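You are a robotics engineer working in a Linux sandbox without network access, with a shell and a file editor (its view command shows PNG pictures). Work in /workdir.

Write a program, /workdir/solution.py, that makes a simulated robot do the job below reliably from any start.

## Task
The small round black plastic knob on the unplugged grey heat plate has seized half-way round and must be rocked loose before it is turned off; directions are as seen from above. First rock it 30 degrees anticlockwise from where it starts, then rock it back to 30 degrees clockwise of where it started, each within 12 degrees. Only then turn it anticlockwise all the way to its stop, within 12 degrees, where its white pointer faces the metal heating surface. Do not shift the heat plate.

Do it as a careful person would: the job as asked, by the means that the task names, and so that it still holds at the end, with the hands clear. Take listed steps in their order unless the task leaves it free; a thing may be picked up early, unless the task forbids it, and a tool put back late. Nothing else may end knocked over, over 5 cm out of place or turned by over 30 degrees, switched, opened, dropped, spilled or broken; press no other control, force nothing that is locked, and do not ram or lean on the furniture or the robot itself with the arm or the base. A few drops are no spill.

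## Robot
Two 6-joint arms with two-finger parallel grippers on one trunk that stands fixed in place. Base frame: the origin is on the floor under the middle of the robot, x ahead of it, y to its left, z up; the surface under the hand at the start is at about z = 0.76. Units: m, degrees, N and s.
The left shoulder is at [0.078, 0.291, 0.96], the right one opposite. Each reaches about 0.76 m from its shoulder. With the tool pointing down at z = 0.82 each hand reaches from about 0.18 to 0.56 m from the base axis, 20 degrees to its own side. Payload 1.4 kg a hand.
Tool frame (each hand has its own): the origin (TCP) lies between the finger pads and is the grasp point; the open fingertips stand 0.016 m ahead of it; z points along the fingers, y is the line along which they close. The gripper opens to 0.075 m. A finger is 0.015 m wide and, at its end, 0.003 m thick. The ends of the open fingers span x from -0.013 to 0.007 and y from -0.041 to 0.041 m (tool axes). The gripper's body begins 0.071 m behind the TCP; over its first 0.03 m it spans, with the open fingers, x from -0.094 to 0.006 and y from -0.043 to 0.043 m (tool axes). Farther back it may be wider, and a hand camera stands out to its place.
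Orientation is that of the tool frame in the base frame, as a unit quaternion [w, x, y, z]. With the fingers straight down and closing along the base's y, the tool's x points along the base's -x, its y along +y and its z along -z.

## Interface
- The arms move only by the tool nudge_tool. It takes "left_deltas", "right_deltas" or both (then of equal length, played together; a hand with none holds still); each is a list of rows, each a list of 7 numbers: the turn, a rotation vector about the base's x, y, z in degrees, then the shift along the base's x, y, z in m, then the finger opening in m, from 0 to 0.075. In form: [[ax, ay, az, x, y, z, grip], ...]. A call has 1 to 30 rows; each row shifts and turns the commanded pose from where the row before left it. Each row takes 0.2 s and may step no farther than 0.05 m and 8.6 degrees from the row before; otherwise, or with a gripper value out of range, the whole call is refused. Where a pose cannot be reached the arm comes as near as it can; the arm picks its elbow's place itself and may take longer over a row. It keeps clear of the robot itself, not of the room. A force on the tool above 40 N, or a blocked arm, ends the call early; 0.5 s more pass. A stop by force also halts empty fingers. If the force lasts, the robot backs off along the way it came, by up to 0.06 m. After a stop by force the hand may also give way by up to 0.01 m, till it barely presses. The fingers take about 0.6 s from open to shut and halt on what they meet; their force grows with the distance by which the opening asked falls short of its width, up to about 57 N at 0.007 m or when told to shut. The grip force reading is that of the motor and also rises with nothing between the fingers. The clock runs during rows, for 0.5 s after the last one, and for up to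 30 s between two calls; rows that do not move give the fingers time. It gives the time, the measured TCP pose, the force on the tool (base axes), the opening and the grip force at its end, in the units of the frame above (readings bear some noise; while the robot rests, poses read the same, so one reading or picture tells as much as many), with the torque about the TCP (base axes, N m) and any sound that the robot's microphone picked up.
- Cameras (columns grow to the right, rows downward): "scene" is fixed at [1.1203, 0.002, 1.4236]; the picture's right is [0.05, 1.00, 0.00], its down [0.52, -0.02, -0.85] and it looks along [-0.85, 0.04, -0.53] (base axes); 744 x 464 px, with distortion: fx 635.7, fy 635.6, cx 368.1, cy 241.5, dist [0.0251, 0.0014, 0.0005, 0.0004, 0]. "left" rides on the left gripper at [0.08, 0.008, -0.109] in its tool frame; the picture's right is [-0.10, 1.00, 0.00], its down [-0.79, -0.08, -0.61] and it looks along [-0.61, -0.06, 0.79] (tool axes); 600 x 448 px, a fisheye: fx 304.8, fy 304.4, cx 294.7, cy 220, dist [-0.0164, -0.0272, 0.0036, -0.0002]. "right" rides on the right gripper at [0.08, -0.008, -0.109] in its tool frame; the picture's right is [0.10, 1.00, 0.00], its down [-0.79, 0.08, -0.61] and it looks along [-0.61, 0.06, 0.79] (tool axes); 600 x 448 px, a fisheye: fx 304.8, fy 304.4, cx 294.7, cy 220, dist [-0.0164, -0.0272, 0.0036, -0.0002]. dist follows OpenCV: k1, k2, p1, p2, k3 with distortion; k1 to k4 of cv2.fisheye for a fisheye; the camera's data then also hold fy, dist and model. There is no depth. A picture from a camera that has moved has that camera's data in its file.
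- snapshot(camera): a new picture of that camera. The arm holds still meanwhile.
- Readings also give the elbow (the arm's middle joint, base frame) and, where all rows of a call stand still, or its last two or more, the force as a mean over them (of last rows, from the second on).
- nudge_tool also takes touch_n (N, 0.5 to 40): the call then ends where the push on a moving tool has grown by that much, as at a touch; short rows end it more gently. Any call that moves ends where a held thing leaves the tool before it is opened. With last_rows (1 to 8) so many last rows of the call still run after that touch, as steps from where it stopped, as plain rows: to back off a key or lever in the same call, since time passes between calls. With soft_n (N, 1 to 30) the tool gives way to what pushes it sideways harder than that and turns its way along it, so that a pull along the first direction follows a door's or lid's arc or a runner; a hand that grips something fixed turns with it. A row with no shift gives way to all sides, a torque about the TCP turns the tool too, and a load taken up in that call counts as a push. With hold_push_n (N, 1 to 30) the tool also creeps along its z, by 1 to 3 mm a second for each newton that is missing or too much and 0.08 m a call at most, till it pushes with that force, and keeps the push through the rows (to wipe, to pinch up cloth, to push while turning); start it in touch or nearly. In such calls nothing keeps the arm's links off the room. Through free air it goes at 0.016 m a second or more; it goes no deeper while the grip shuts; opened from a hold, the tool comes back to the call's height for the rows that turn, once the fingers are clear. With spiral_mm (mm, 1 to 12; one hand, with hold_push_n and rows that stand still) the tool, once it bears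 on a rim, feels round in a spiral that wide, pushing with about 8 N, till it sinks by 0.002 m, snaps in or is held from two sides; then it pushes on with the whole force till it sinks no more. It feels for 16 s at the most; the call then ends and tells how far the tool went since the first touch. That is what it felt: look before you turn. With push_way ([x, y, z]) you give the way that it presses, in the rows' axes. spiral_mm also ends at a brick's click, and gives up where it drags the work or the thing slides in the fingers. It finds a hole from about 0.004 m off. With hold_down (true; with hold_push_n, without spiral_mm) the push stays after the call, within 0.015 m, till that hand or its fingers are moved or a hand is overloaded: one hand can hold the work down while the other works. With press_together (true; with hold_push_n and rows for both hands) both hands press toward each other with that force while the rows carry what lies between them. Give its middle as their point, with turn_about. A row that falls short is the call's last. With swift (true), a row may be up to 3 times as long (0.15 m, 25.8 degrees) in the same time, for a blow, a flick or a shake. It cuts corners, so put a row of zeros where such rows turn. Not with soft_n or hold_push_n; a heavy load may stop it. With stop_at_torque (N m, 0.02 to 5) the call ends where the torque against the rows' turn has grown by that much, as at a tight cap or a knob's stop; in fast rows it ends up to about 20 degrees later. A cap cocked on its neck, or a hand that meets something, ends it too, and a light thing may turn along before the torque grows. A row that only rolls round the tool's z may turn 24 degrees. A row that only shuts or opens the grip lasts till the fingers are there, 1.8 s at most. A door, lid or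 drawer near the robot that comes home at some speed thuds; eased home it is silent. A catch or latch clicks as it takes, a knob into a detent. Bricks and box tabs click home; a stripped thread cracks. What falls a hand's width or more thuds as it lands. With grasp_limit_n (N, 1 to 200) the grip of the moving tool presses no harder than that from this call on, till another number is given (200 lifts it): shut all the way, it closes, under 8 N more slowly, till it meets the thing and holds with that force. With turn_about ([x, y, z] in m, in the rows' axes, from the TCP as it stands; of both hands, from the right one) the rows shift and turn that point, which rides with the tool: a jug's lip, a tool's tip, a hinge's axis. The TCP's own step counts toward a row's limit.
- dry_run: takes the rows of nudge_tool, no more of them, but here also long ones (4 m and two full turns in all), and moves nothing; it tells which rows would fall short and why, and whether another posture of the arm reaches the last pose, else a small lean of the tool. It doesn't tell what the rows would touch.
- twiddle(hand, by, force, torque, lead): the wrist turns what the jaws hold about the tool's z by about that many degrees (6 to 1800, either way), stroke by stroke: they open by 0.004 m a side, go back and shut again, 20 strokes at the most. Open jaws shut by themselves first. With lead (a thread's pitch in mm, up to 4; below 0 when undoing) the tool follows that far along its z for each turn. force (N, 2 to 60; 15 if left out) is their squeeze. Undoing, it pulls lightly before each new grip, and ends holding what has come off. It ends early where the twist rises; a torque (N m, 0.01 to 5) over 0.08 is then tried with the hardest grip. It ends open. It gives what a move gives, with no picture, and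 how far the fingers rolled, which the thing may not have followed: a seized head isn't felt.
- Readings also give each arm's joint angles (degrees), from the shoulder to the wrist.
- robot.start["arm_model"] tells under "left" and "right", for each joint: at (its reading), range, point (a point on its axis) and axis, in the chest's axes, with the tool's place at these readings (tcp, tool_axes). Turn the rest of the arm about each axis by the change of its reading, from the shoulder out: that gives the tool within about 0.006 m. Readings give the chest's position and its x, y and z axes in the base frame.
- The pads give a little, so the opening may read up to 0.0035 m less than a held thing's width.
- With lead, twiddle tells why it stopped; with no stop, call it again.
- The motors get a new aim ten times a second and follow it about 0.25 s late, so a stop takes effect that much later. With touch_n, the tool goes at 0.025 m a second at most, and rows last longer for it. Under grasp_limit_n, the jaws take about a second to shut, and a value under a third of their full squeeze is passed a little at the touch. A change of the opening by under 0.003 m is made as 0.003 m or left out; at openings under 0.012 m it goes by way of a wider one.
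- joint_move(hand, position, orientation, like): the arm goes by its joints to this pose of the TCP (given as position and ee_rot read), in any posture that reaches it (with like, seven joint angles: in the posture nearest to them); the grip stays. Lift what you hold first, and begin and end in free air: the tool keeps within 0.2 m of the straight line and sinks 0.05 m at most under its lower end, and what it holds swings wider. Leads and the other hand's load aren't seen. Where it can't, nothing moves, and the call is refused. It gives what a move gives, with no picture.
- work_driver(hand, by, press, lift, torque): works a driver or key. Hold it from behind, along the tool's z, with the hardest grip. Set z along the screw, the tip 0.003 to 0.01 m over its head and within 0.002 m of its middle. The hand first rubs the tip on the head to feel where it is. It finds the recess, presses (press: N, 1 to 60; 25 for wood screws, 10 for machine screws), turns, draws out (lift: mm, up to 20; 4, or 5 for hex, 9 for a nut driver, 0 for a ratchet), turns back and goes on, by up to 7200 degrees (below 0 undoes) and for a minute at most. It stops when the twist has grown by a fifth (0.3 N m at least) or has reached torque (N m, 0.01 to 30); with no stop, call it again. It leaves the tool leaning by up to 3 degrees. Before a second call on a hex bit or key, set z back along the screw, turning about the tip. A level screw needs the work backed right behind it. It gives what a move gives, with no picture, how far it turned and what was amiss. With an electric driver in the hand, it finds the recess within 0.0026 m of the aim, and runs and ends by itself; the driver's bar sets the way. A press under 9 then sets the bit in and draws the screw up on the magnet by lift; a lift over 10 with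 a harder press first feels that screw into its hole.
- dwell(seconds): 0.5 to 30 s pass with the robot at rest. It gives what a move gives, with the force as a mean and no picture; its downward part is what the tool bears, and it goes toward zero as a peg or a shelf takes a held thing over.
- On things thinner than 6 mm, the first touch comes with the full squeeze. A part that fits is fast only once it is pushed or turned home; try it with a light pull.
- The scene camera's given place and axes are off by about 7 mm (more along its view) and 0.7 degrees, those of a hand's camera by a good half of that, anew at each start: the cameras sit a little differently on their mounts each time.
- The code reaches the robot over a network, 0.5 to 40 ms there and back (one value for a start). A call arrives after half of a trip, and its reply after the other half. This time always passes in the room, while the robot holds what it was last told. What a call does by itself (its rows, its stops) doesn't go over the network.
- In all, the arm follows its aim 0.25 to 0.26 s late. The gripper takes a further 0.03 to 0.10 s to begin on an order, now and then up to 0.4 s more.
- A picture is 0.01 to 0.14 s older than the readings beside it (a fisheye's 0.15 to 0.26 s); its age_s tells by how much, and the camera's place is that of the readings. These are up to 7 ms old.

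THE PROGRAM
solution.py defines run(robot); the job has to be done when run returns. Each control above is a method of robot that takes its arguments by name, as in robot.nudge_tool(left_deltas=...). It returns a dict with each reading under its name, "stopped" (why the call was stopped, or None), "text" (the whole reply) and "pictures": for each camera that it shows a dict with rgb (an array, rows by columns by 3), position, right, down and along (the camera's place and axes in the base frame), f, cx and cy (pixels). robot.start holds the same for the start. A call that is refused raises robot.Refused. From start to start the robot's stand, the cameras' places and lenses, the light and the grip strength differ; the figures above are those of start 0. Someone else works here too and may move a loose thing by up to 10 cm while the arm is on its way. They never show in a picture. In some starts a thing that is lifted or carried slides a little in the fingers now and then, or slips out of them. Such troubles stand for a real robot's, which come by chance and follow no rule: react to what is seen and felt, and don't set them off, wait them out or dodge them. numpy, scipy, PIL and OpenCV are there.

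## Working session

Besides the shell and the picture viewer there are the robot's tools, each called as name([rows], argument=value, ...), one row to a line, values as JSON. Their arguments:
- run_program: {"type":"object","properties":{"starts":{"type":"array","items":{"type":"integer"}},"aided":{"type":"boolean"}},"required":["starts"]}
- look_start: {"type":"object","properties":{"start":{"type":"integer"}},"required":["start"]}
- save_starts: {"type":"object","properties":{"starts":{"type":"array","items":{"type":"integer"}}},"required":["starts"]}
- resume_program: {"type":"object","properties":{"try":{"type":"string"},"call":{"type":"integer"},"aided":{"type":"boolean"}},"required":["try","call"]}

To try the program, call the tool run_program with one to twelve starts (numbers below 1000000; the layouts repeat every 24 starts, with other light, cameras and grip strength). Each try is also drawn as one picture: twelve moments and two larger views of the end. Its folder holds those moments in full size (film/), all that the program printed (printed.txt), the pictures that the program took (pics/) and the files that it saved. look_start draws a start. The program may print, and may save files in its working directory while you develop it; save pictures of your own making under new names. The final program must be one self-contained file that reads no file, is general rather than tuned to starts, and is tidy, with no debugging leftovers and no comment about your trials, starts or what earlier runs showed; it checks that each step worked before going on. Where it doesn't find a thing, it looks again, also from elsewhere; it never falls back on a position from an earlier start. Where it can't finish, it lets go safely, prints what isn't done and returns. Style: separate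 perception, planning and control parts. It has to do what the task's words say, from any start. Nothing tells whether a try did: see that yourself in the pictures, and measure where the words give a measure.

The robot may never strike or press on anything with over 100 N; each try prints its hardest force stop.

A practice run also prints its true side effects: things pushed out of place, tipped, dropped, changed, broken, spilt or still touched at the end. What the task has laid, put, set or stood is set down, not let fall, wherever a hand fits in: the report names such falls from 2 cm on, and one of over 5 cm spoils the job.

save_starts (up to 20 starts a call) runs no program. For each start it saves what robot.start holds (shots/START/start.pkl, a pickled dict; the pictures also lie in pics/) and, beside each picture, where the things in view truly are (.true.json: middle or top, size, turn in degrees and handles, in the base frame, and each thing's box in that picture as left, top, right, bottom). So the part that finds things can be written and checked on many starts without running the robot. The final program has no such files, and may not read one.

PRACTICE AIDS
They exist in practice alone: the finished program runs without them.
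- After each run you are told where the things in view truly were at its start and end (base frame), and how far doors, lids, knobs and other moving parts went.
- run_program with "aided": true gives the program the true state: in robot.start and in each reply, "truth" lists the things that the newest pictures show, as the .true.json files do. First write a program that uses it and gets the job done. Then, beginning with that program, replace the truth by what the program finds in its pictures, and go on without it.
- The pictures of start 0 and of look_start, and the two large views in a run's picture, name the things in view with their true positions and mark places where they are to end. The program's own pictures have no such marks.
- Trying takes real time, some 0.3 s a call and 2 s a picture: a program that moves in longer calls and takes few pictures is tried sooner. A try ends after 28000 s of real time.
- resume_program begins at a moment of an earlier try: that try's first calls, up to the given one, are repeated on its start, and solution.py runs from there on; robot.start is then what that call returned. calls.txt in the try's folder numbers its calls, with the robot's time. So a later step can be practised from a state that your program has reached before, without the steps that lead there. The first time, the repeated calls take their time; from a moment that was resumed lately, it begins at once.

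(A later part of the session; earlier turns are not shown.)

View /workdir/runs/015_start0/film.png

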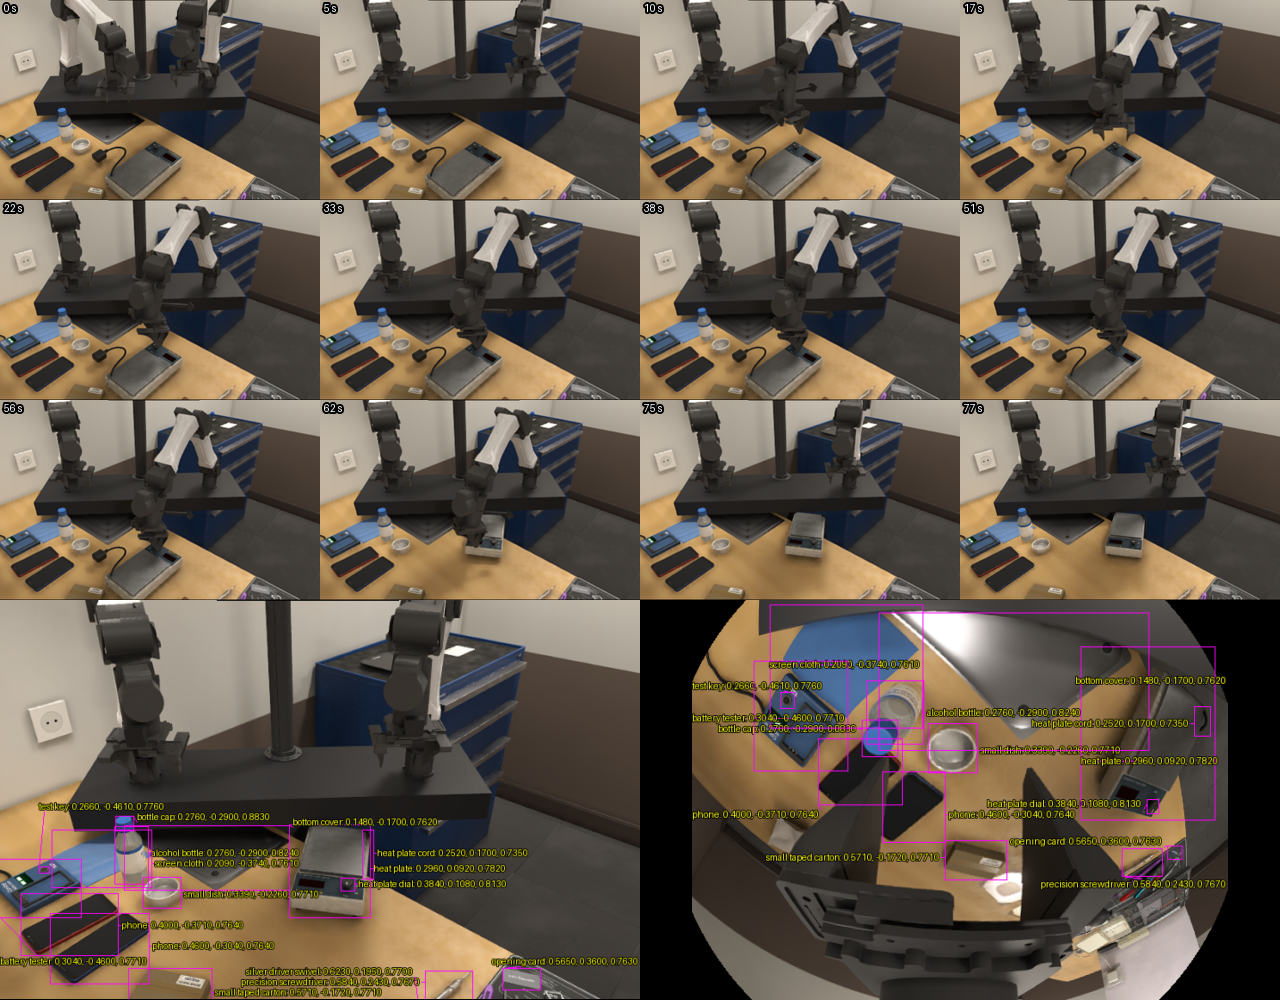

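```bash
cd /workdir && ls runs && cat grips.py && for r in runs/00[789]* runs/01[0-4]*; do echo == $r; cut -c1-420 $r/dev.txt | head -30; done
```

```text
003_start0
004_start1
004_start2
004_start3
005_start0
006_start1
006_start2
006_start24
006_start33
006_start5
006_start8
007_start5
007_start8
008_start5
009_start5
010_start0
010_start1
010_start2
010_start5
010_start8
011_start5
012_start0
013_start0
013_start1
013_start5
014_start0
014_start1
014_start5
015_start0
015_start1
015_start2
015_start4
import pickle,sys,numpy as np,re
for r in sys.argv[1:]:
    L=pickle.load(open(r+'/log.pkl','rb'));D={int(l.split()[0]):l for l in open(r+'/dev.txt') if l[0].isdigit()}
    for i,(n,k,o,t) in enumerate(L):
        if 'grasp_limit_n' in k:
            h='left' if 'left_deltas' in k else 'right';g=lambda j:(re.search(r'rel (\[.*?\])',D.get(j,'rel []')).group(1))
            print(r[5:],i+1,h,g(i),'->',g(i+3),o[h+'_grip_width'],o[h+'_finger_force'],L[i-1][3][1:],t[1:],(o['stopped'] or '')[:18])
== runs/007_start5
== runs/007_start8
== runs/008_start5
== runs/009_start5
start 95.4 0.8286 [-1.   0.6  4.5] 0.042 [-0.8 -1.   1.2] 90.0 ([0.559, -0.064, 0.785], -135.0, [0.488, -0.219, 0.781], [0.53, -0.154, 0.813])
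grip 98.0 0.8261 [-0.4 -0.5  2.5] 0.0232 [-4.8 -3.8  0.3] 90.0 
open 99.7 0.8261 [-0.4 -0.2  2.2] 0.0423 [-4.6 -3.3  0.1] 90.0 
grip 108.8 0.8261 [-0.3 -0.4  2.5] 0.0232 [-1.9 -1.5  0.7] 89.9 
open 110.3 0.826 [-0.4 -0.3  2. ] 0.0423 [-1.  -1.   0.7] 89.9 
grip 119.3 0.8257 [-0.4 -0.5  2.2] 0.0232 [-3.3 -2.8  0.3] 89.9 
open 121.1 0.8257 [-0.3 -0.1  1.8] 0.0423 [-4.5 -3.3  0.1] 89.9 
grip 130.1 0.8256 [-0.3 -0.4  2. ] 0.0232 [-3.2 -2.5  0.3] 89.9 
open 131.9 0.8256 [-0.4 -0.3  1.6] 0.0423 [-0.9 -1.   0.4] 89.9 
grip 140.9 0.8255 [0.1 0.1 1.5] 0.0232 [-0.5 -0.6  0.6] 89.8 ([0.559, -0.063, 0.785], -135.0, [0.488, -0.219, 0.781], [0.53, -0.154, 0.813])
open 143.1 0.8255 [-0.   0.2  1.2] 0.0423 [-2.  -1.5  0.2] 89.8 
grip 152.1 0.8253 [-0.  -0.1  1.3] 0.0232 [-0.9 -0.9  0.6] 89.8 
open 153.8 0.8253 [-0.1  0.1  0.8] 0.0423 [-1.6 -1.3  0.4] 89.8 
grip 162.9 0.8251 [-0.1 -0.3  1.3] 0.0232 [-1.2 -1.2  0.4] 89.8 
open 164.6 0.8251 [-0.2 -0.1  0.9] 0.0423 [-1.7 -1.5  0.3] 89.8 
grip 173.7 0.825 [-0.1 -0.2  0.9] 0.0232 [-2.  -1.8  0.4] 89.8 
open 175.4 0.8248 [-0.3 -0.1  0.7] 0.0423 [-1.6 -1.6  0.2] 89.8 
grip 184.5 0.8247 [-0.5 -0.6  0.9] 0.0232 [-3.  -2.1  0.3] 89.8 
open 186.2 0.8246 [-0.4 -0.2  0.6] 0.0423 [-5.  -3.6 -0.1] 89.8 
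grip 195.2 0.8246 [-0.4 -0.6  0.9] 0.0232 [-3.3 -2.4  0. ] 89.8 
open 197.0 0.8251 [-0.5 -0.5  1.3] 0.0423 [-3.8 -2.9 -0.2] 89.8 
grip 206.0 0.8241 [-0.6 -0.9  0.1] 0.0235 [-1.7 -1.4  0. ] 89.7 
open 207.8 0.824 [-0.7 -0.1 -0.4] 0.0414 [0.2 0.1 0.2] 89.7 
grip 216.8 0.8228 [-1.4 -1.7 -1.4] 0.0235 [-1.8 -1.3 -0. ] 89.6 
open 218.6 0.8229 [-1.3 -1.2 -1.6] 0.0426 [-2.6 -2.1 -0.5] 89.6 
== runs/010_start0
Plan(hand='left', heading=np.float64(4.783708051151336), lean=13.5, sweep=68)
ptr -90.60700499446426 drift [-0.3 -0.5  0.3  2.7  0.8  0. ]
19 sw -30 ptr -90.3 (90.0, [0.405, 0.045, 0.802], -135.0) trk [ 0.1 -0.2  0.4  0.4  0.4  0.4] rel [-1.1  0.5 -0.8 -1.7 -0.6 28.4] lag [-0.5 -1.   1.6 -6.2] F [ 4. -3. -1.] Tz -0.03 w 0.0422
22 sw -30 ptr -89.6 (90.0, [0.405, 0.045, 0.802], -135.0) trk [-0.1  0.  -0.5 -0.9 -1.4 -0.5] rel [-0.2  0.1  0.5 -1.   1.2 21.6] lag [-0.3  0.7  1.3 -2.6] F [ 3. -2. -0.] Tz -0.02 w 0.0422
26 sw -30 ptr -90.0 (90.0, [0.405, 0.045, 0.802], -135.0) trk [ 0.   0.1  0.  -0.1  0.4 -0.4] rel [ 0.4 -0.3  0.1  0.   1.   9.4] lag [0.2 1.4 3.7 1.9] F [-3.  3.  1.] Tz 0.0 w 0.0422
30 sw -30 ptr -89.0 (90.0, [0.405, 0.045, 0.802], -135.0) trk [-0.1 -0.2  0.2  1.4  1.1  0.2] rel [-0.1  0.3 -0.1 -0.2 -1.1  3.2] lag [ 0.1  0.1  1.8 -1.2] F [-3.  2. -1.] Tz 0.05 w 0.0422
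35 sw -30 ptr -90.0 (90.0, [0.405, 0.045, 0.802], -135.0) trk [0.  0.1 0.1 0.4 0.8 0.2] rel [ 0.   0.2 -0.  -0.9 -1.5  0.3] lag [ 0.  -1.   1.3 -2.8] F [-1.  0. -1.] Tz 0.02 w 0.0422
38 sw -30 ptr -89.0 (90.0, [0.405, 0.045, 0.802], -135.0) trk [-0.  -0.1  0.1  0.1 -0.  -0.1] rel [-0.2  0.4 -0.  -1.8 -1.8  1.5] lag [ 0.1 -1.2  1.1 -3. ] F [-0. -1. -1.] Tz 0.04 w 0.0422
Plan(hand='left', heading=np.float64(-25.227577489499907), lean=13.5, sweep=68)
ptr -90.41034034033598 drift [-0.2 -0.3  0.1  3.   1.6  0.3]
62 sw -30 ptr -90.7 (90.3, [0.426, 0.049, 0.802], -103.0) trk [0.2 0.1 0.1 0.3 0.9 0.3] rel [-1.   0.6 -0.3 -1.5 -1.4 28.2] lag [-0.2 -1.4  1.4 -6.4] F [ 3. -2. -1.] Tz -0.04 w 0.0435
66 sw -30 ptr -91.1 (90.3, [0.426, 0.049, 0.802], -103.0) trk [ 0.1  0.  -0.2 -0.5 -1.   0. ] rel [-0.  -0.1  0.1 -1.3  0.5 18.7] lag [-0.1 -0.6  1.3 -4.3] F [ 5. -3. -0.] Tz -0.03 w 0.0435
71 sw -30 ptr -90.7 (90.3, [0.426, 0.049, 0.802], -103.0) trk [-0.  -0.  -0.1  0.   0.1 -0.6] rel [ 0.2 -0.2  0.1  0.1  0.9  8.8] lag [-0.   1.2  1.8  4.3] F [-2.  2.  2.] Tz 0.02 w 0.0435
76 sw -30 ptr -91.0 (90.3, [0.426, 0.049, 0.802], -103.0) trk [ 0.  -0.   0.2  1.   0.9  0.5] rel [-0.1  0.2 -0.  -0.7 -0.6  0.6] lag [ 0.1 -0.8  1.5 -2.7] F [-1.  0. -1.] Tz 0.02 w 0.0435
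79 sw -30 ptr -90.7 (90.3, [0.426, 0.049, 0.802], -103.0) trk [0.  0.  0.2 0.2 0.7 0.2] rel [-0.   0.5  0.  -1.1 -0.   2.5] lag [ 0.   0.1  0.2 -2.9] F [ 0. -1. -0.] Tz 0.02 w 0.0235
81 sw -15 ptr -75.8 (76.0, [0.426, 0.049, 0.802], -103.0) trk [ 0.  -0.2  0.1 -0.4 -0.2 -0.3] rel [-0.3  1.  -0.7 -1.1 -0.   2.7] lag [-0.6 -0.3  0.1 -3.1] F [ 1. -1. -2.] Tz -0.04 w 0.0235
83 sw -0 ptr -60.9 (60.9, [0.426, 0.049, 0.802], -103.0) trk [-0.1 -0.3  0.  -0.6 -0.1 -0.4] rel [-0.3  1.3 -0.6 -1.1 -0.   2.7] lag [-0.6 -0.7  0.2 -3.1] F [-1.  0. -2.] Tz -0.04 w 0.0235
85 sw -15 ptr -74.3 (74.5, [0.426, 0.049, 0.802], -103.0) trk [ 0.  -0.1  0.  -0.7  0.1 -0.2] rel [-0.4  1.1  0.7 -1.1 -0.   2.7] lag [ 0.6 -0.6  0.3 -3. ] F [-4.  2. -2.] Tz 0.05 w 0.0235
87 sw -30 ptr -89.5 (89.3, [0.426, 0.049, 0.802], -103.0) trk [-0.  -0.  -0.  -0.9 -0.2 -0.1] rel [-0.3  0.7  0.9 -1.1 -0.1  2.6] lag [ 0.8 -0.8 -0.1 -2.9] F [-2.  1. -2.] Tz 0.07 w 0.0235
89 sw -45 ptr -105.4 (104.5, [0.426, 0.049, 0.802], -103.0) trk [-0.   0.1 -0.1 -0.7 -0.4 -0.3] rel [ 0.1  0.5  0.6 -1.1 -0.1  2.7] lag [ 0.6 -0.6 -0.3 -3.1] F [-0.  0. -2.] Tz 0.03 w 0.0235
91 sw -60 ptr -118.9 (119.9, [0.426, 0.05, 0.802], -103.0) trk [-0.2 -0.4 -0.1 -0.1  0.4  0. ] rel [-0.4  0.8  0.3 -1.3  0.1  3. ] lag [ 0.2  0.2  0.6 -2.5] F [-5.  3. -2.] Tz 0.04 w 0.0235
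93 sw -45 ptr -107.1 (105.4, [0.426, 0.05, 0.802], -103.0) trk [-0.  -0.1  0.1 -0.5  0.1  0.1] rel [-0.6  1.1 -0.3 -1.  -0.1  2.9] lag [-0.2 -0.2  0.1 -2.4] F [ 6. -3.  0.] Tz -0.1 w 0.0235
95 sw -30 ptr -91.5 (90.6, [0.426, 0.05, 0.802], -103.0) trk [-0.1 -0.1  0.2 -0.5  0.2 -0.2] rel [-0.5  1.1 -0.4 -1.  -0.1  2.9] lag [-0.3 -0.3  0.3 -2.7] F [ 3. -2. -0.] Tz -0.06 w 0.0235
97 sw -15 ptr -76.0 (75.6, [0.426, 0.05, 0.802], -103.0) trk [ 0.1 -0.1  0.1 -0.8 -0.2 -0.1] rel [-0.5  1.1 -0.5 -1.1 -0.   3. ] lag [-0.4 -0.6  0.1 -2.6] F [ 5. -3. -0.] Tz -0.06 w 0.0235
99 sw -0 ptr -60.3 (60.5, [0.426, 0.05, 0.802], -103.0) trk [ 0.  -0.3 -0.  -1.2 -0.5 -0.2] rel [-0.6  1.2 -0.4 -1.1 -0.   3.1] lag [-0.4 -1.2 -0.1 -2.6] F [ 4. -2.  0.] Tz -0.05 w 0.0235
101 sw 15 ptr -46.1 (45.9, [0.426, 0.05, 0.802], -103.0) trk [-0.1 -0.5  0.  -0.8 -0.8 -0.7] rel [-0.7  1.5 -0.7 -1.1 -0.1  3.3] lag [-0.8 -1.  -0.4 -2.8] F [ 0. -0. -0.] Tz -0.03 w 0.0235
Plan(hand='left', heading=np.float64(-13.262208605388025), lean=13.5, sweep=68)
ptr -45.62160229936251 drift [-0.2 -0.2  0.4  3.1  1.7  0.2]
125 sw -23 ptr -45.7 (44.7, [0.426, 0.05, 0.802], -103.0) trk [0.1 0.1 0.1 0.1 0.3 0.2] rel [-0.7  0.8 -0.3 -0.7 -0.4 28. ] lag [-0.3 -0.6  0.3 -6.7] F [ 2. -1. -1.] Tz -0.06 w 0.0428
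128 sw -23 ptr -45.1 (44.7, [0.426, 0.05, 0.802], -103.0) trk [ 0.2 -0.1 -0.2 -0.6 -0.8 -0.2] rel [-0.2 -0.3  0.1  0.3  0.8 21.1] lag [-0.3  0.6 -0.6 -3.7] F [ 4. -2.  0.] Tz -0.06 w 0.0428
== runs/010_start1
Plan(hand='left', heading=np.float64(7.294067396480926), lean=13.5, sweep=68)
ptr -90.5351767896015 drift [-0.4 -0.6  0.3  3.3  1.1 -0.5]
19 sw -30 ptr -89.9 (90.0, [0.441, 0.009, 0.802], -135.0) trk [ 0.1 -0.4  0.1  0.6 -0.2 -0. ] rel [-1.   0.5 -0.5 -1.4 -1.6 28. ] lag [-0.4 -2.3  0.5 -6.7] F [ 5. -3. -0.] Tz -0.05 w 0.0421
22 sw -30 ptr -89.6 (90.0, [0.441, 0.009, 0.802], -135.0) trk [-0.1  0.1 -0.1  0.2 -0.4 -0.3] rel [-0.2 -0.   0.4 -0.7 -0.2 19.8] lag [-0.  -1.8  0.7 -5.7] F [ 6. -4.  0.] Tz -0.01 w 0.0421
28 sw -30 ptr -89.6 (90.0, [0.441, 0.009, 0.802], -135.0) trk [-0.  -0.  -0.1  1.   0.  -0.5] rel [ 0.3 -0.3  0.1  0.6 -0.3  8.3] lag [ 0.3  1.7 -0.8  5. ] F [ 1. -1.  1.] Tz 0.0 w 0.0421
33 sw -30 ptr -89.1 (90.0, [0.441, 0.009, 0.802], -135.0) trk [0.  0.  0.1 0.9 0.1 0.1] rel [-0.1  0.1 -0.2 -1.8 -2.4 -0.7] lag [-0.  -1.   0.6 -4.3] F [-0.  0. -0.] Tz 0.0 w 0.0421
40 sw -30 ptr -88.6 (90.0, [0.441, 0.009, 0.802], -135.0) trk [-0.  -0.1  0.2 -0.1 -0.1  0.2] rel [ 0.1  0.1 -0.2  0.6 -0.1  1. ] lag [-0.  -0.3  0.2 -1.9] F [-1.  0. -1.] Tz -0.01 w 0.0421
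43 sw -30 ptr -87.8 (90.0, [0.441, 0.009, 0.802], -135.0) trk [ 0.  -0.1 -0.1 -0.   0.1 -0. ] rel [ 0.   0.  -0.2  0.6 -0.   1.1] lag [ 0.1  0.   0.2 -2.9] F [ 3. -2. -1.] Tz -0.01 w 0.0232
45 sw -15 ptr -73.9 (75.6, [0.441, 0.009, 0.802], -135.0) trk [-0.1  0.2 -0.1 -0.3 -0.4 -0.1] rel [ 0.2  0.1 -0.8  0.7 -0.1  1. ] lag [-0.7 -0.2 -0.2 -3.1] F [ 2. -1. -0.] Tz -0.05 w 0.0232
47 sw -2 ptr -61.2 (61.8, [0.441, 0.009, 0.802], -135.0) trk [-0.2  0.2 -0.1 -0.  -0.   0. ] rel [ 0.3 -0.1 -0.3  0.8 -0.1  0.7] lag [-0.2  0.   0.1 -3.2] F [ 1. -1. -0.] Tz 0.01 w 0.0232
49 sw -17 ptr -74.1 (75.9, [0.441, 0.009, 0.802], -135.0) trk [-0.1  0.3 -0.3 -0.1 -0.5 -0.4] rel [ 0.2 -0.2  0.5  0.6 -0.1  1. ] lag [ 0.4 -0.1 -0.3 -3.3] F [-1.  1. -1.] Tz 0.07 w 0.0232
51 sw -32 ptr -89.3 (90.8, [0.441, 0.009, 0.802], -135.0) trk [-0.   0.1 -0.2 -0.1 -0.6  0.1] rel [ 0.1 -0.2  0.5  0.6 -0.   1.1] lag [ 0.6 -0.1 -0.4 -2.9] F [-3.  2. -1.] Tz 0.09 w 0.0232
53 sw -47 ptr -104.4 (105.8, [0.441, 0.009, 0.802], -135.0) trk [-0.1  0.1 -0.2  0.  -0.4  0.1] rel [ 0.4 -0.3  0.4  0.7 -0.   1. ] lag [ 0.5 -0.  -0.2 -2.9] F [-7.  5. -1.] Tz 0.08 w 0.0232
55 sw -62 ptr -119.5 (120.5, [0.441, 0.009, 0.802], -135.0) trk [-0.1  0.3 -0.2  0.2 -0.1  0.4] rel [ 0.7 -0.   0.7  0.7 -0.1  1. ] lag [ 0.8  0.1 -0.1 -2.6] F [ 4. -2. -0.] Tz 0.05 w 0.0232
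57 sw -47 ptr -105.3 (106.7, [0.441, 0.009, 0.802], -135.0) trk [-0.2  0.2 -0.  -0.3 -0.3  0.2] rel [ 0.5  0.1 -0.5  0.7 -0.   1. ] lag [-0.3 -0.3 -0.2 -2.8] F [ 7. -4.  0.] Tz -0.03 w 0.0232
59 sw -32 ptr -90.6 (91.8, [0.441, 0.009, 0.802], -135.0) trk [ 0.   0.1 -0.  -0.  -0.  -0.1] rel [ 0.2  0.2 -0.7  0.6 -0.1  1.1] lag [-0.5  0.1  0.1 -3. ] F [ 1. -0. -0.] Tz -0.02 w 0.0232
61 sw -17 ptr -76.0 (77.0, [0.441, 0.009, 0.802], -135.0) trk [-0.1  0.2 -0.   0.2  0.4 -0.2] rel [ 0.3  0.1 -0.8  0.7 -0.1  1.1] lag [-0.6  0.2  0.5 -3.1] F [-0.  0.  0.] Tz -0.03 w 0.0232
63 sw -2 ptr -61.6 (61.5, [0.441, 0.009, 0.802], -135.0) trk [-0.2  0.4 -0.2 -0.3 -0.5  0.1] rel [ 0.5  0.2 -0.2  0.8 -0.1  0.8] lag [-0.2 -0.2 -0.4 -3.1] F [ 1. -0. -0.] Tz -0.02 w 0.0232
65 sw 13 ptr -47.8 (46.9, [0.441, 0.009, 0.802], -135.0) trk [-0.1  0.3 -0.2 -0.2 -0.4  0.2] rel [ 0.5 -0.2 -0.6  0.8 -0.2  0.7] lag [-0.6 -0.2 -0.3 -3.1] F [-0.  0. -0.] Tz -0.08 w 0.0232
67 sw 28 ptr -31.7 (31.6, [0.441, 0.009, 0.802], -135.0) trk [-0.1  0.4 -0.3 -0.8 -1.1  0.3] rel [ 0.3 -0.4 -0.4  0.8 -0.1  0.8] lag [-0.4 -0.8 -0.8 -2.9] F [-0.  0. -0.] Tz -0.04 w 0.0232
69 sw 43 ptr -15.3 (16.5, [0.441, 0.009, 0.802], -135.0) trk [-0.1  0.3 -0.3 -0.5 -1.1  0.4] rel [ 0.2 -0.3 -0.3  0.7  0.   1. ] lag [-0.3 -0.7 -0.7 -2.6] F [-6.  4. -1.] Tz -0.08 w 0.0232
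71 sw 58 ptr 1.0 (1.4, [0.441, 0.009, 0.802], -135.0) trk [-0.2  0.2 -0.2 -0.3 -1.1  0.6] rel [-0.  -0.4 -0.3  0.6  0.   1.2] lag [-0.3 -0.7 -0.6 -2.2] F [-7.  5. -2.] Tz -0.05 w 0.0232
== runs/010_start2
Plan(hand='left', heading=np.float64(5.761192929350244), lean=19.0, sweep=40)
ptr -89.37422547813928 drift [-0.9 -0.5 -0.2  1.3 -1.6  0.5]
27 sw -40 ptr -89.6 (90.0, [0.476, -0.026, 0.802], -135.0) trk [-0.1 -0.1  0.   0.1 -0.   0.4] rel [ 0.4  0.   0.3 -0.3 -0.  39.7] lag [ 0.3 -0.1  0.3  5. ] F [-7.  5. -1.] Tz 0.02 w 0.0418
32 sw -40 ptr -89.2 (90.0, [0.476, -0.026, 0.802], -135.0) trk [-0.  -0.  -0.   0.3  0.4  0.2] rel [ 0.1 -0.2 -0.1  1.3 -0.1 20.4] lag [ 0.1  0.4 -0.5  8.7] F [-1.  1.  2.] Tz 0.01 w 0.0418
35 sw -40 ptr -89.9 (90.0, [0.476, -0.026, 0.802], -135.0) trk [-0.1  0.   0.1  0.6  0.1 -0.1] rel [ 0.  -0.1  0.   0.4 -0.5  8. ] lag [ 0.1  0.6 -0.6  7.2] F [ 1. -1.  2.] Tz 0.03 w 0.0418
39 sw -40 ptr -88.7 (90.0, [0.476, -0.026, 0.802], -135.0) trk [ 0.1 -0.1 -0.   0.1 -0.3  0.6] rel [-0.3  0.2  0.1 -1.3 -1.1 -0.7] lag [ 0.1 -1.6  0.7 -2.4] F [ 6. -4. -0.] Tz 0.02 w 0.0418
42 sw -40 ptr -87.2 (90.0, [0.476, -0.026, 0.802], -135.0) trk [-0.1  0.  -0.  -0.   0.1 -0. ] rel [ 0.   0.3  0.1 -1.7  0.  -1.3] lag [ 0.   0.2  0.3 -3.1] F [-4.  2.  0.] Tz 0.01 w 0.0232
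44 sw -25 ptr -73.9 (75.7, [0.476, -0.026, 0.802], -135.0) trk [ 0.3  0.1 -0.1 -1.3 -1.5 -0.8] rel [-0.4  0.  -0.5 -1.8  0.  -1.2] lag [-0.6 -1.2 -1.  -3.7] F [ 0. -0. -0.] Tz -0.04 w 0.0232
46 sw -11 ptr -60.1 (60.9, [0.476, -0.026, 0.802], -135.0) trk [ 0.4  0.1 -0.1 -1.3 -0.9 -0.9] rel [-0.6  0.1  0.  -1.8 -0.  -1.3] lag [-0.2 -1.2 -0.6 -3.9] F [ 7. -5.  0.] Tz -0.01 w 0.0232
48 sw -26 ptr -71.8 (74.7, [0.476, -0.026, 0.802], -135.0) trk [ 0.3  0.   0.  -0.5 -0.3 -1.1] rel [ 0.1 -0.1  1.  -1.8  0.  -1.1] lag [ 0.9 -0.5  0.1 -4. ] F [-8.  5. -3.] Tz 0.07 w 0.0232
50 sw -40 ptr -87.8 (89.1, [0.476, -0.026, 0.802], -135.0) trk [ 0.1 -0.1  0.   0.  -0.3 -0.3] rel [ 0.4  0.1  1.  -1.7  0.  -1.2] lag [ 0.9  0.  -0.  -3.3] F [-6.  4.  0.] Tz 0.1 w 0.0232
Plan(hand='left', heading=np.float64(5.737283291760832), lean=19.0, sweep=40)
ptr -88.19537075892447 drift [-0.7 -0.7 -0.3  1.5 -2.3 -0.5]
81 sw 40 ptr -89.1 (89.1, [0.476, -0.026, 0.802], -135.0) trk [ 0.1  0.2 -0.1 -0.7 -0.6  0.2] rel [-0.3 -0.7  0.1  1.4 -0.1 40.5] lag [ 0.   0.8 -0.6  5.6] F [-7.  7. -2.] Tz -0.06 w 0.0431
85 sw 40 ptr -87.8 (89.1, [0.476, -0.026, 0.802], -135.0) trk [-0.2 -0.2  0.1  0.7  0.4 -0.1] rel [ 0.1 -0.   0.1  0.4 -0.7 20.5] lag [ 0.2  1.7 -0.6  8.7] F [-3.  2.  1.] Tz 0.0 w 0.0431
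88 sw 40 ptr -88.0 (89.1, [0.476, -0.026, 0.802], -135.0) trk [ 0.  -0.1 -0.1  0.1 -0.1  0.1] rel [ 0.1  0.2  0.  -0.3 -0.2  8.1] lag [ 0.2  1.6 -0.3  8.6] F [ 1. -0.  1.] Tz 0.01 w 0.0431
92 sw 40 ptr -86.6 (89.1, [0.476, -0.026, 0.802], -135.0) trk [0.  0.  0.1 0.3 0.4 0.3] rel [ 0.5  0.6  0.  -2.6  1.6 -1.4] lag [ 0.  -1.3  1.1 -2.9] F [-2.  1. -1.] Tz -0.01 w 0.0431
95 sw 40 ptr -86.5 (89.1, [0.476, -0.026, 0.802], -135.0) trk [ 0.1  0.  -0.1  0.1 -0.1 -0. ] rel [ 0.1  0.   0.  -0.1 -0.2  1.1] lag [-0.1 -0.3  0.2 -2.9] F [ 2. -1. -1.] Tz 0.01 w 0.0431
Plan(hand='left', heading=np.float64(-13.72659831951961), lean=26.0, sweep=35)
ptr -88.45688250389253 drift [-0.8 -1.3 -0.4  1.6 -1.9 -0. ]
129 sw 35 ptr -88.6 (89.3, [0.496, -0.024, 0.802], -102.0) trk [-0.  -0.2  0.1 -0.1 -0.4 -0.1] rel [-0.2 -0.  -0.3  1.   1.2 39.5] lag [-0.2  0.5  1.1  4.3] F [-8.  7. -1.] Tz -0.06 w 0.0437
132 sw 35 ptr -87.8 (89.3, [0.496, -0.024, 0.802], -102.0) trk [ 0.2  0.1 -0.1 -0.2  0.2  0.2] rel [ 0.1  0.2  0.  -1.2  0.8 20. ] lag [-0.2 -1.2  1.2  6.3] F [ 2. -1.  2.] Tz -0.02 w 0.0437
< truncated lines 147-191 >
..., 0.802], -135.0) trk [ 0.1  0.2 -0.  -1.9 -0.6 -0.7] rel [-0.2 -0.2  0.1  1.2  1.3  6.3] lag [ 0.1 -0.1  1.   6.5] F [-2. -1.  1.] Tz 0.02 w 0.0421
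32 sw -30 ptr -89.8 (90.0, [0.476, -0.026, 0.802], -135.0) trk [ 0.3  0.   0.2  0.  -0.2  0.6] rel [-0.8  0.4  0.1 -1.5 -0.2  1.6] lag [ 0.1 -1.3 -0.4 -1.2] F [-1. -1. -1.] Tz -0.01 w 0.0421
35 sw -30 ptr -88.4 (90.0, [0.476, -0.026, 0.802], -135.0) trk [-0.4 -0.2 -0.1 -0.1 -0.  -0.1] rel [-0.3  0.6  0.2 -2.2 -0.1  2.3] lag [-0.  -0.4  0.  -2.8] F [ 1.  0. -1.] Tz -0.03 w 0.0231
37 sw -15 ptr -75.2 (75.7, [0.476, -0.026, 0.802], -135.0) trk [ 0.3  0.3  0.1  0.6 -0.1  0.2] rel [-0.6  0.6 -0.6 -2.1  0.   2.2] lag [-0.7  0.4 -0.2 -2.7] F [7. 5. 0.] Tz -0.06 w 0.0231
39 sw -0 ptr -61.0 (60.6, [0.476, -0.026, 0.802], -135.0) trk [ 0.3  0.5 -0.   0.4  0.   0.2] rel [-0.7  0.6 -0.4 -2.1  0.1  2.1] lag [-0.7  0.3 -0.1 -2.8] F [6. 3. 0.] Tz -0.06 w 0.0231
41 sw -15 ptr -74.0 (74.6, [0.476, -0.026, 0.802], -135.0) trk [0.2 0.4 0.  0.1 0.  0.1] rel [-0.7  0.5  0.5 -2.1  0.   2.2] lag [ 0.3 -0.1 -0.1 -2.8] F [-2. -2. -1.] Tz 0.06 w 0.0231
43 sw -30 ptr -87.9 (89.6, [0.476, -0.026, 0.802], -135.0) trk [ 0.   0.1 -0.1  0.4 -0.7 -0.2] rel [-0.6  0.6  0.5 -2.2 -0.1  2.4] lag [ 0.2  0.  -0.7 -2.9] F [-6. -5. -3.] Tz 0.05 w 0.0231
45 sw -45 ptr -104.3 (104.6, [0.476, -0.026, 0.802], -135.0) trk [ 0.1  0.2 -0.1 -0.5 -0.4  0.3] rel [-0.6  0.3  0.4 -1.9 -0.   2. ] lag [ 0.1 -0.6 -0.2 -2.9] F [-7. -6. -2.] Tz 0.05 w 0.0231
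47 sw -60 ptr -118.7 (119.5, [0.476, -0.026, 0.802], -135.0) trk [-0.   0.1 -0.1 -0.8  0.2  0.7] rel [-0.2  0.6  0.6 -1.8 -0.2  1.8] lag [ 0.3 -0.9  0.2 -2.6] F [-2. -2. -2.] Tz 0.05 w 0.0231
49 sw -45 ptr -104.7 (105.4, [0.476, -0.026, 0.802], -135.0) trk [ 0.1  0.  -0.   0.1 -0.2  0.6] rel [-0.2  0.5 -0.4 -1.9 -0.   2.1] lag [-0.6 -0.1 -0.1 -2.5] F [ 2.  1. -1.] Tz -0.04 w 0.0231
51 sw -30 ptr -88.6 (90.1, [0.476, -0.026, 0.802], -135.0) trk [ 0.1 -0.  -0.   0.7 -0.6 -0.2] rel [-0.3  0.9 -0.2 -2.2 -0.   2.5] lag [-0.4  0.3 -0.6 -2.8] F [-3. -2. -1.] Tz -0.06 w 0.0231
53 sw -15 ptr -74.5 (75.4, [0.476, -0.026, 0.802], -135.0) trk [ 0.2  0.3  0.2  0.3 -0.2  0.1] rel [-0.6  0.6 -0.6 -2.1  0.   2.3] lag [-0.6  0.1 -0.3 -2.7] F [ 1.  1. -0.] Tz -0.04 w 0.0231
55 sw -0 ptr -60.7 (60.4, [0.476, -0.026, 0.802], -135.0) trk [0.3 0.5 0.  0.2 0.  0.1] rel [-0.8  0.5 -0.5 -2.   0.1  2.2] lag [-0.7  0.1 -0.1 -2.8] F [6. 4. 1.] Tz -0.04 w 0.0231
57 sw 15 ptr -44.5 (45.3, [0.476, -0.026, 0.802], -135.0) trk [ 0.2  0.5  0.1  0.2 -0.   0.1] rel [-0.8  0.6 -0.4 -2.2  0.1  2.5] lag [-0.6  0.1 -0.4 -2.5] F [-3. -3. -2.] Tz -0.04 w 0.0231
59 sw 30 ptr -29.2 (30.3, [0.476, -0.026, 0.802], -135.0) trk [ 0.5  0.5 -0.   0.3  0.2 -0.5] rel [-0.9  1.  -0.4 -2.3  0.1  2.8] lag [-0.7  0.2 -0.4 -2.9] F [-0. -0. -1.] Tz -0.06 w 0.0231
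61 sw 45 ptr -14.6 (15.1, [0.476, -0.026, 0.802], -135.0) trk [ 0.6  0.7 -0.1 -0.1 -0.  -0.1] rel [-1.2  1.4 -0.3 -2.2  0.1  2.7] lag [-0.6  0.  -0.6 -2.6] F [-4. -3. -2.] Tz -0.04 w 0.0231
63 sw 59 ptr -0.3 (0.0, [0.476, -0.026, 0.802], -135.0) trk [ 0.6  0.7 -0.  -0.3 -0.2  0.3] rel [-1.1  1.5  0.1 -1.9  0.   2.2] lag [-0.2  0.1 -0.5 -2.6] F [-4. -2. -2.] Tz -0.09 w 0.0231
== runs/011_start5
98.6 [0.4691, -0.0192, 0.8217]
0 None [([0.558, -0.063, 0.785], -135.0, 0, None), ([0.487, -0.218, 0.781], -135.0, 2, None), ([0.527, -0.153, 0.812], None, None, 0.834), ([0.475, -0.026, 0.812], None, None, None)]
1 None [([0.558, -0.063, 0.785], -135.0, 0, None), ([0.487, -0.218, 0.781], -135.0, 3, None), ([0.528, -0.153, 0.812], None, None, 0.834), ([0.476, -0.026, 0.812], None, None, None)]
2 None [([0.559, -0.063, 0.785], -135.0, 0, None), ([0.487, -0.218, 0.781], -136.0, 3, None), ([0.527, -0.153, 0.812], None, None, 0.834), ([0.476, -0.025, 0.812], None, None, None)]
3 None [([0.558, -0.062, 0.785], -135.0, 0, None), ([0.487, -0.218, 0.781], -135.0, 3, None), ([0.527, -0.153, 0.812], None, None, 0.833), ([0.475, -0.025, 0.812], None, None, None)]
4 None [([0.558, -0.062, 0.785], -135.0, 0, None), ([0.487, -0.218, 0.781], -135.0, 3, None), ([0.527, -0.153, 0.811], None, None, 0.833), ([0.475, -0.025, 0.812], None, None, None)]
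5 None [([0.558, -0.062, 0.785], -135.0, 0, None), ([0.487, -0.217, 0.781], -135.0, 4, None), ([0.527, -0.153, 0.811], None, None, 0.832), ([0.475, -0.025, 0.812], None, None, None)]
6 None [([0.558, -0.062, 0.785], -135.0, 0, None), ([0.487, -0.217, 0.781], -135.0, 4, None), ([0.527, -0.152, 0.811], None, None, 0.833), ([0.475, -0.025, 0.812], None, None, None)]
7 None [([0.558, -0.062, 0.785], -135.0, 0, None), ([0.487, -0.217, 0.781], -135.0, 5, None), ([0.527, -0.152, 0.811], None, None, 0.833), ([0.475, -0.024, 0.812], None, None, None)]
8 None [([0.558, -0.062, 0.785], -135.0, 0, None), ([0.486, -0.217, 0.781], -136.0, 5, None), ([0.526, -0.152, 0.811], None, None, 0.833), ([0.475, -0.024, 0.812], None, None, None)]
10 None [([0.557, -0.062, 0.785], -135.0, 0, None), ([0.486, -0.217, 0.781], -136.0, 5, None), ([0.526, -0.152, 0.81], None, None, 0.832), ([0.475, -0.024, 0.812], None, None, None)]
11 None [([0.558, -0.062, 0.785], -135.0, 0, None), ([0.486, -0.217, 0.781], -136.0, 6, None), ([0.526, -0.152, 0.81], None, None, 0.832), ([0.475, -0.024, 0.812], None, None, None)]
12 None [([0.558, -0.061, 0.785], -135.0, 0, None), ([0.486, -0.217, 0.781], -136.0, 6, None), ([0.527, -0.152, 0.81], None, None, 0.832), ([0.475, -0.024, 0.812], None, None, None)]
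13 None [([0.558, -0.061, 0.785], -135.0, 0, None), ([0.486, -0.217, 0.781], -136.0, 6, None), ([0.526, -0.152, 0.81], None, None, 0.833), ([0.475, -0.024, 0.812], None, None, None)]
14 None [([0.558, -0.061, 0.785], -135.0, 0, None), ([0.486, -0.217, 0.781], -136.0, 6, None), ([0.527, -0.152, 0.811], None, None, 0.834), ([0.475, -0.024, 0.812], None, None, None)]
15 None [([0.558, -0.06, 0.785], -134.0, 0, None), ([0.487, -0.217, 0.781], -137.0, 5, None), ([0.528, -0.152, 0.812], None, None, 0.834), ([0.475, -0.024, 0.812], None, None, None)]
16 None [([0.559, -0.06, 0.785], -134.0, 0, None), ([0.487, -0.217, 0.781], -137.0, 4, None), ([0.528, -0.152, 0.813], None, None, 0.835), ([0.476, -0.024, 0.812], None, None, None)]
17 None [([0.559, -0.06, 0.785], -134.0, 0, None), ([0.487, -0.218, 0.781], -136.0, 2, None), ([0.528, -0.152, 0.813], None, None, 0.836), ([0.476, -0.023, 0.812], None, None, None)]
18 None [([0.559, -0.059, 0.785], -134.0, 0, None), ([0.487, -0.218, 0.781], -136.0, 1, None), ([0.529, -0.152, 0.814], None, None, 0.836), ([0.476, -0.023, 0.812], None, None, None)]
19 None [([0.559, -0.059, 0.785], -134.0, 0, None), ([0.488, -0.218, 0.781], -136.0, 1, None), ([0.529, -0.152, 0.814], None, None, 0.837), ([0.476, -0.023, 0.812], None, None, None)]
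20 None [([0.559, -0.059, 0.785], -134.0, 0, None), ([0.488, -0.218, 0.781], -135.0, 0, None), ([0.529, -0.153, 0.815], None, None, 0.837), ([0.476, -0.023, 0.812], None, None, None)]
21 None [([0.56, -0.059, 0.785], -134.0, 0, None), ([0.488, -0.219, 0.781], -135.0, 2, None), ([0.529, -0.153, 0.816], None, None, 0.838), ([0.476, -0.023, 0.812], None, None, None)]
22 None [([0.56, -0.058, 0.785], -134.0, 0, None), ([0.488, -0.219, 0.781], -134.0, 3, None), ([0.529, -0.153, 0.816], None, None, 0.838), ([0.476, -0.023, 0.812], None, None, None)]
23 None [([0.56, -0.058, 0.785], -133.0, 0, None), ([0.489, -0.219, 0.781], -134.0, 3, None), ([0.529, -0.154, 0.816], None, None, 0.839), ([0.476, -0.023, 0.812], None, None, None)]
24 None [([0.56, -0.058, 0.785], -133.0, 0, None), ([0.489, -0.219, 0.781], -134.0, 4, None), ([0.529, -0.154, 0.816], None, None, 0.839), ([0.476, -0.023, 0.812], None, None, None)]
25 None [([0.56, -0.058, 0.785], -133.0, 0, None), ([0.489, -0.219, 0.781], -133.0, 4, None), ([0.529, -0.154, 0.817], None, None, 0.839), ([0.476, -0.023, 0.812], None, None, None)]
28 None [([0.56, -0.058, 0.785], -133.0, 0, None), ([0.489, -0.219, 0.781], -133.0, 5, None), ([0.529, -0.154, 0.817], None, None, 0.839), ([0.476, -0.023, 0.812], None, None, None)]
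29 None [([0.56, -0.058, 0.785], -133.0, 0, None), ([0.489, -0.219, 0.781], -133.0, 5, None), ([0.529, -0.154, 0.817], None, None, 0.84), ([0.476, -0.023, 0.812], None, None, None)]
35 None [([0.56, -0.058, 0.785], -133.0, 0, None), ([0.489, -0.219, 0.781], -132.0, 6, None), ([0.529, -0.155, 0.817], None, None, 0.84), ([0.476, -0.023, 0.812], None, None, None)]
36 None [([0.56, -0.058, 0.785], -133.0, 0, None), ([0.489, -0.219, 0.781], -132.0, 6, None), ([0.529, -0.155, 0.818], None, None, 0.84), ([0.476, -0.023, 0.812], None, None, None)]
== runs/012_start0
47.9 [0.4025, 0.0515, 0.8297] 0.0235 22.4
0 [([.488 .007 .785] -135.0 0) ([.416 -.147 .781] -136.0 3) [.405 .045 .812] [[.535 -.109 .784] [.529 -.097 .815] [.389 -.08 .797] [.395 -.125 .791]]]
51.3 [0.4025, 0.0515, 0.8297] 0.0235
== runs/013_start0
Plan(hand='left', heading=np.float64(4.783708051151336), lean=13.5, sweep=68)
pre  49.8 [-0.8 -1.9  0.2] 0.0422 0.0 ([0.488, 0.007, 0.785], -135.0, -136.0, 1, [0.782, 0.812, 0.802, 0.793])
grip 52.4 [-1.1 -0.   0.2] 0.0235 22.3 ([0.488, 0.007, 0.785], -135.0, -136.0, 3, [0.784, 0.815, 0.797, 0.791])
pre  74.3 [-4.8 -3.4 -2. ] 0.0422 0.1 ([0.488, 0.017, 0.785], -133.0, -130.0, 7, [0.784, 0.809, 0.809, 0.796])
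grip 77.0 [-4.7  0.1 -1.5] 0.0235 22.3 ([0.488, 0.017, 0.785], -133.0, -129.0, 7, [0.784, 0.809, 0.809, 0.796])
pre  99.8 [ 1.3 -2.4 -1.8] 0.0422 0.2 
grip 102.5 [ 1.6  0.  -1.5] 0.0235 22.0 ([0.488, 0.017, 0.785], -133.0, -129.0, 8, [0.784, 0.809, 0.81, 0.796])
pre  121.0 [ 1.7  0.2 -1. ] 0.0422 0.1 
grip 123.6 [ 2.8  0.  -0.3] 0.0235 22.2 ([0.487, 0.017, 0.785], -133.0, -129.0, 8, [0.784, 0.809, 0.81, 0.796])
pre  145.5 [ 1.7  1.  -2.1] 0.0422 0.1 ([0.487, 0.017, 0.785], -133.0, -128.0, 8, [0.784, 0.809, 0.81, 0.797])
grip 148.1 [ 1.4  0.  -1.2] 0.0235 22.2 
pre  166.4 [ 0.7  1.  -0.9] 0.0422 0.1 
grip 169.0 [ 0.8  0.1 -0.9] 0.0235 22.4 
pre  192.0 [ 2.4  1.2 -0.5] 0.0422 0.0 ([0.488, 0.017, 0.785], -133.0, -128.0, 8, [0.784, 0.809, 0.81, 0.797])
grip 194.7 [3.1 0.1 0.7] 0.0235 22.8 ([0.488, 0.017, 0.785], -133.0, -127.0, 8, [0.784, 0.809, 0.81, 0.797])
pre  219.2 [2.  0.8 1.3] 0.0422 0.1 ([0.488, 0.017, 0.785], -133.0, -127.0, 8, [0.784, 0.809, 0.81, 0.796])
grip 221.9 [2.2 0.1 2.2] 0.0235 21.9 
pre  242.6 [1.8 0.9 2.7] 0.0422 0.1 ([0.488, 0.017, 0.785], -133.0, -127.0, 8, [0.784, 0.784, 0.81, 0.796])
the left arm stopped short: stopped in row 4 (left hand): the held thing left the tool; the commanded pose is now the measured one
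grip 245.5 [-2.3  2.5  8.9] 0.0 43.7 ([0.488, 0.017, 0.785], -133.0, -127.0, 8, [0.784, 0.784, 0.811, 0.797])
pre  268.2 [ 0.8 -0.2  3.8] 0.0422 0.0 
grip 271.6 [-2.   0.4  9. ] 0.0 12.0 ([0.488, 0.017, 0.785], -133.0, -127.0, 8, [0.784, 0.784, 0.812, 0.797])
pre  304.2 [ 2.5 -2.5  0.7] 0.0418 0.0 ([0.488, 0.017, 0.785], -133.0, -127.0, 9, [0.784, 0.784, 0.812, 0.797])
grip 306.8 [ 1.6 -0.1  2.3] 0.0235 22.3 
pre  327.6 [ 1.2 -0.7  2.2] 0.0422 0.0 
the left arm stopped short: stopped in row 3 (left hand): the held thing left the tool; the commanded pose is now the measured one
grip 330.2 [-1.1 -0.5  9.2] 0.0 40.1 ([0.488, 0.017, 0.785], -133.0, -127.0, 10, [0.784, 0.784, 0.813, 0.797])
pre  353.8 [ 0.4 -1.3  1.8] 0.0422 0.1 
grip 356.4 [ 1.1 -0.   1.6] 0.0235 22.8 ([0.488, 0.017, 0.785], -133.0, -127.0, 10, [0.784, 0.784, 0.814, 0.798])
pre  376.1 [ 0.8 -0.2  2.1] 0.0422 0.0 ([0.488, 0.017, 0.785], -133.0, -126.0, 10, [0.784, 0.784, 0.814, 0.798])
== runs/013_start1
Plan(hand='left', heading=np.float64(7.2933702669913885), lean=13.5, sweep=68)
pre  40.2 [ 2.1 -1.1  2.4] 0.0421 0.0 ([0.523, -0.028, 0.785], -135.0, -136.0, 1, [0.782, 0.812, 0.802, 0.793])
grip 42.8 [ 1.9 -0.1  3.3] 0.0235 21.9 
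pre  66.0 [ 0.6 -0.2  0.2] 0.0424 0.2 
grip 68.5 [-1.7 -0.1  1.7] 0.0232 21.5 
pre  91.5 [-0.2 -1.   1.7] 0.0424 0.0 
grip 94.1 [-0.2 -0.1  1.7] 0.0232 21.6 
pre  117.1 [ 0.9 -1.4 -0.1] 0.0424 0.1 
grip 119.6 [ 0.9 -0.   1.1] 0.0232 21.5 
pre  143.5 [ 1.7 -1.5 -1.2] 0.0424 0.2 
grip 146.1 [ 1.1 -0.   0. ] 0.0232 21.5 
pre  169.9 [ 0.2 -0.5 -0.7] 0.0424 0.2 
grip 172.5 [-1.9 -0.   0.6] 0.0232 21.0 
pre  193.1 [-0.7 -0.1  3.3] 0.0424 0.0 
grip 195.6 [ 0.6 -0.   2.4] 0.0232 21.9 
pre  214.2 [ 0.7 -0.7  4.2] 0.0424 0.1 
grip 217.6 [-2.8  0.6  8.7] 0.0 21.1 
pre  243.9 [ 0.1 -2.   4.7] 0.0421 0.0 
grip 247.2 None 0.0 3.0 ([0.531, 0.039, 0.785], -102.0, -89.0, 32, [0.784, 0.808, 0.831, 0.804])
== runs/013_start5
Plan(hand='right', heading=np.float64(78.70813330477552), lean=13.5, sweep=68)
pre  41.3 [0.  0.6 1.2] 0.042 0.1 ([0.559, -0.064, 0.785], -135.0, -136.0, 1, [0.782, 0.812, 0.802, 0.793])
grip 43.9 [-0.9 -0.1  2. ] 0.0232 21.5 
pre  66.9 [ 2.1 -0.5 -2.5] 0.0423 0.1 
grip 69.5 [ 0.9 -0.1  0.5] 0.0232 21.3 ([0.559, -0.063, 0.785], -135.0, -136.0, 1, [0.782, 0.812, 0.802, 0.793])
pre  95.6 [ 1.2  0.  -3. ] 0.0423 0.2 
grip 98.2 [-0.7 -0.   1.4] 0.0232 21.1 
pre  120.1 [ 1.6 -0.2 -1.5] 0.0423 0.2 
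grip 122.7 [-0.5 -0.   1.3] 0.0232 21.8 
pre  144.6 [ 0.   1.  -0.5] 0.0423 0.1 
grip 147.2 [ 0.1 -0.  -0.1] 0.0232 21.6 
pre  172.4 [0.9 1.5 0.1] 0.0423 0.0 
grip 175.2 None 0.0232 22.9 ([0.57, -0.001, 0.785], -98.0, -90.0, 41, [0.784, 0.808, 0.838, 0.806])
== runs/014_start0
Plan(hand='left', heading=np.float64(4.783708051151336), lean=13.5, sweep=68)
pre 3 38.6 [-1.   1.9  0.4] 0.0422 0.0 ([0.488, 0.007, 0.785], -135.0, -136.0, 1, [0.782, 0.812, 0.802, 0.793])| soft  41.5 [-1.  -0.  -0.8] 0.0235 6.7 ([0.488, 0.007, 0.785], -135.0, -136.0, 3, [0.784, 0.815, 0.797, 0.791])| firm  43.1 [-1.  -0.  -0.8] 0.0235 15.8 | open  45.0 None 0.0425 0.0 ([0.51, 0.061, 0.785], -101.0, -90.0, 43, [0.784, 0.808, 0.839, 0.806])
== runs/014_start1
Plan(hand='left', heading=np.float64(7.294067396480926), lean=13.5, sweep=68)
pre 4 39.9 [ 1.   2.1 -0.9] 0.0421 0.0 ([0.523, -0.028, 0.785], -135.0, -136.0, 1, [0.782, 0.812, 0.802, 0.793])| soft  42.7 [ 1.3 -0.  -1. ] 0.0238 3.7 | firm  44.3 [ 1.3  0.  -1. ] 0.0235 15.2 | open  46.1 [ 1.7 -0.  -2.3] 0.0424 0.1 
pre 4 61.3 [ 0.3 -1.6 -0.3] 0.0424 0.1 | soft  64.2 None 0.0235 5.2 ([0.532, 0.034, 0.785], -96.0, -89.0, 31, [0.804, 0.784, 0.808, 0.831])| firm  65.8 None 0.0235 16.0 | open  67.6 None 0.0424 0.1 ([0.532, 0.034, 0.785], -96.0, -89.0, 31, [0.804, 0.784, 0.809, 0.831])
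== runs/014_start5
Plan(hand='right', heading=np.float64(78.70708578413166), lean=13.5, sweep=68)
pre 1 35.6 [-0.8  1.8  0.5] 0.042 0.1 ([0.559, -0.064, 0.785], -135.0, -136.0, 1, [0.782, 0.812, 0.802, 0.793])| soft  38.5 None 0.0238 4.0 ([0.573, -0.006, 0.785], -100.0, -88.0, 40, [0.784, 0.809, 0.838, 0.806])| firm  40.5 None 0.0235 16.6 ([0.573, -0.006, 0.785], -100.0, -88.0, 41, [0.806, 0.784, 0.809, 0.835])| open  42.6 None 0.0423 0.1 ([0.573, -0.006, 0.785], -100.0, -89.0, 41, [0.806, 0.784, 0.809, 0.835])cut: runs/007_start5/dev.txt: No such file or directory
cut: runs/007_start8/dev.txt: No such file or directory
cut: runs/008_start5/dev.txt: No such file or directory
```

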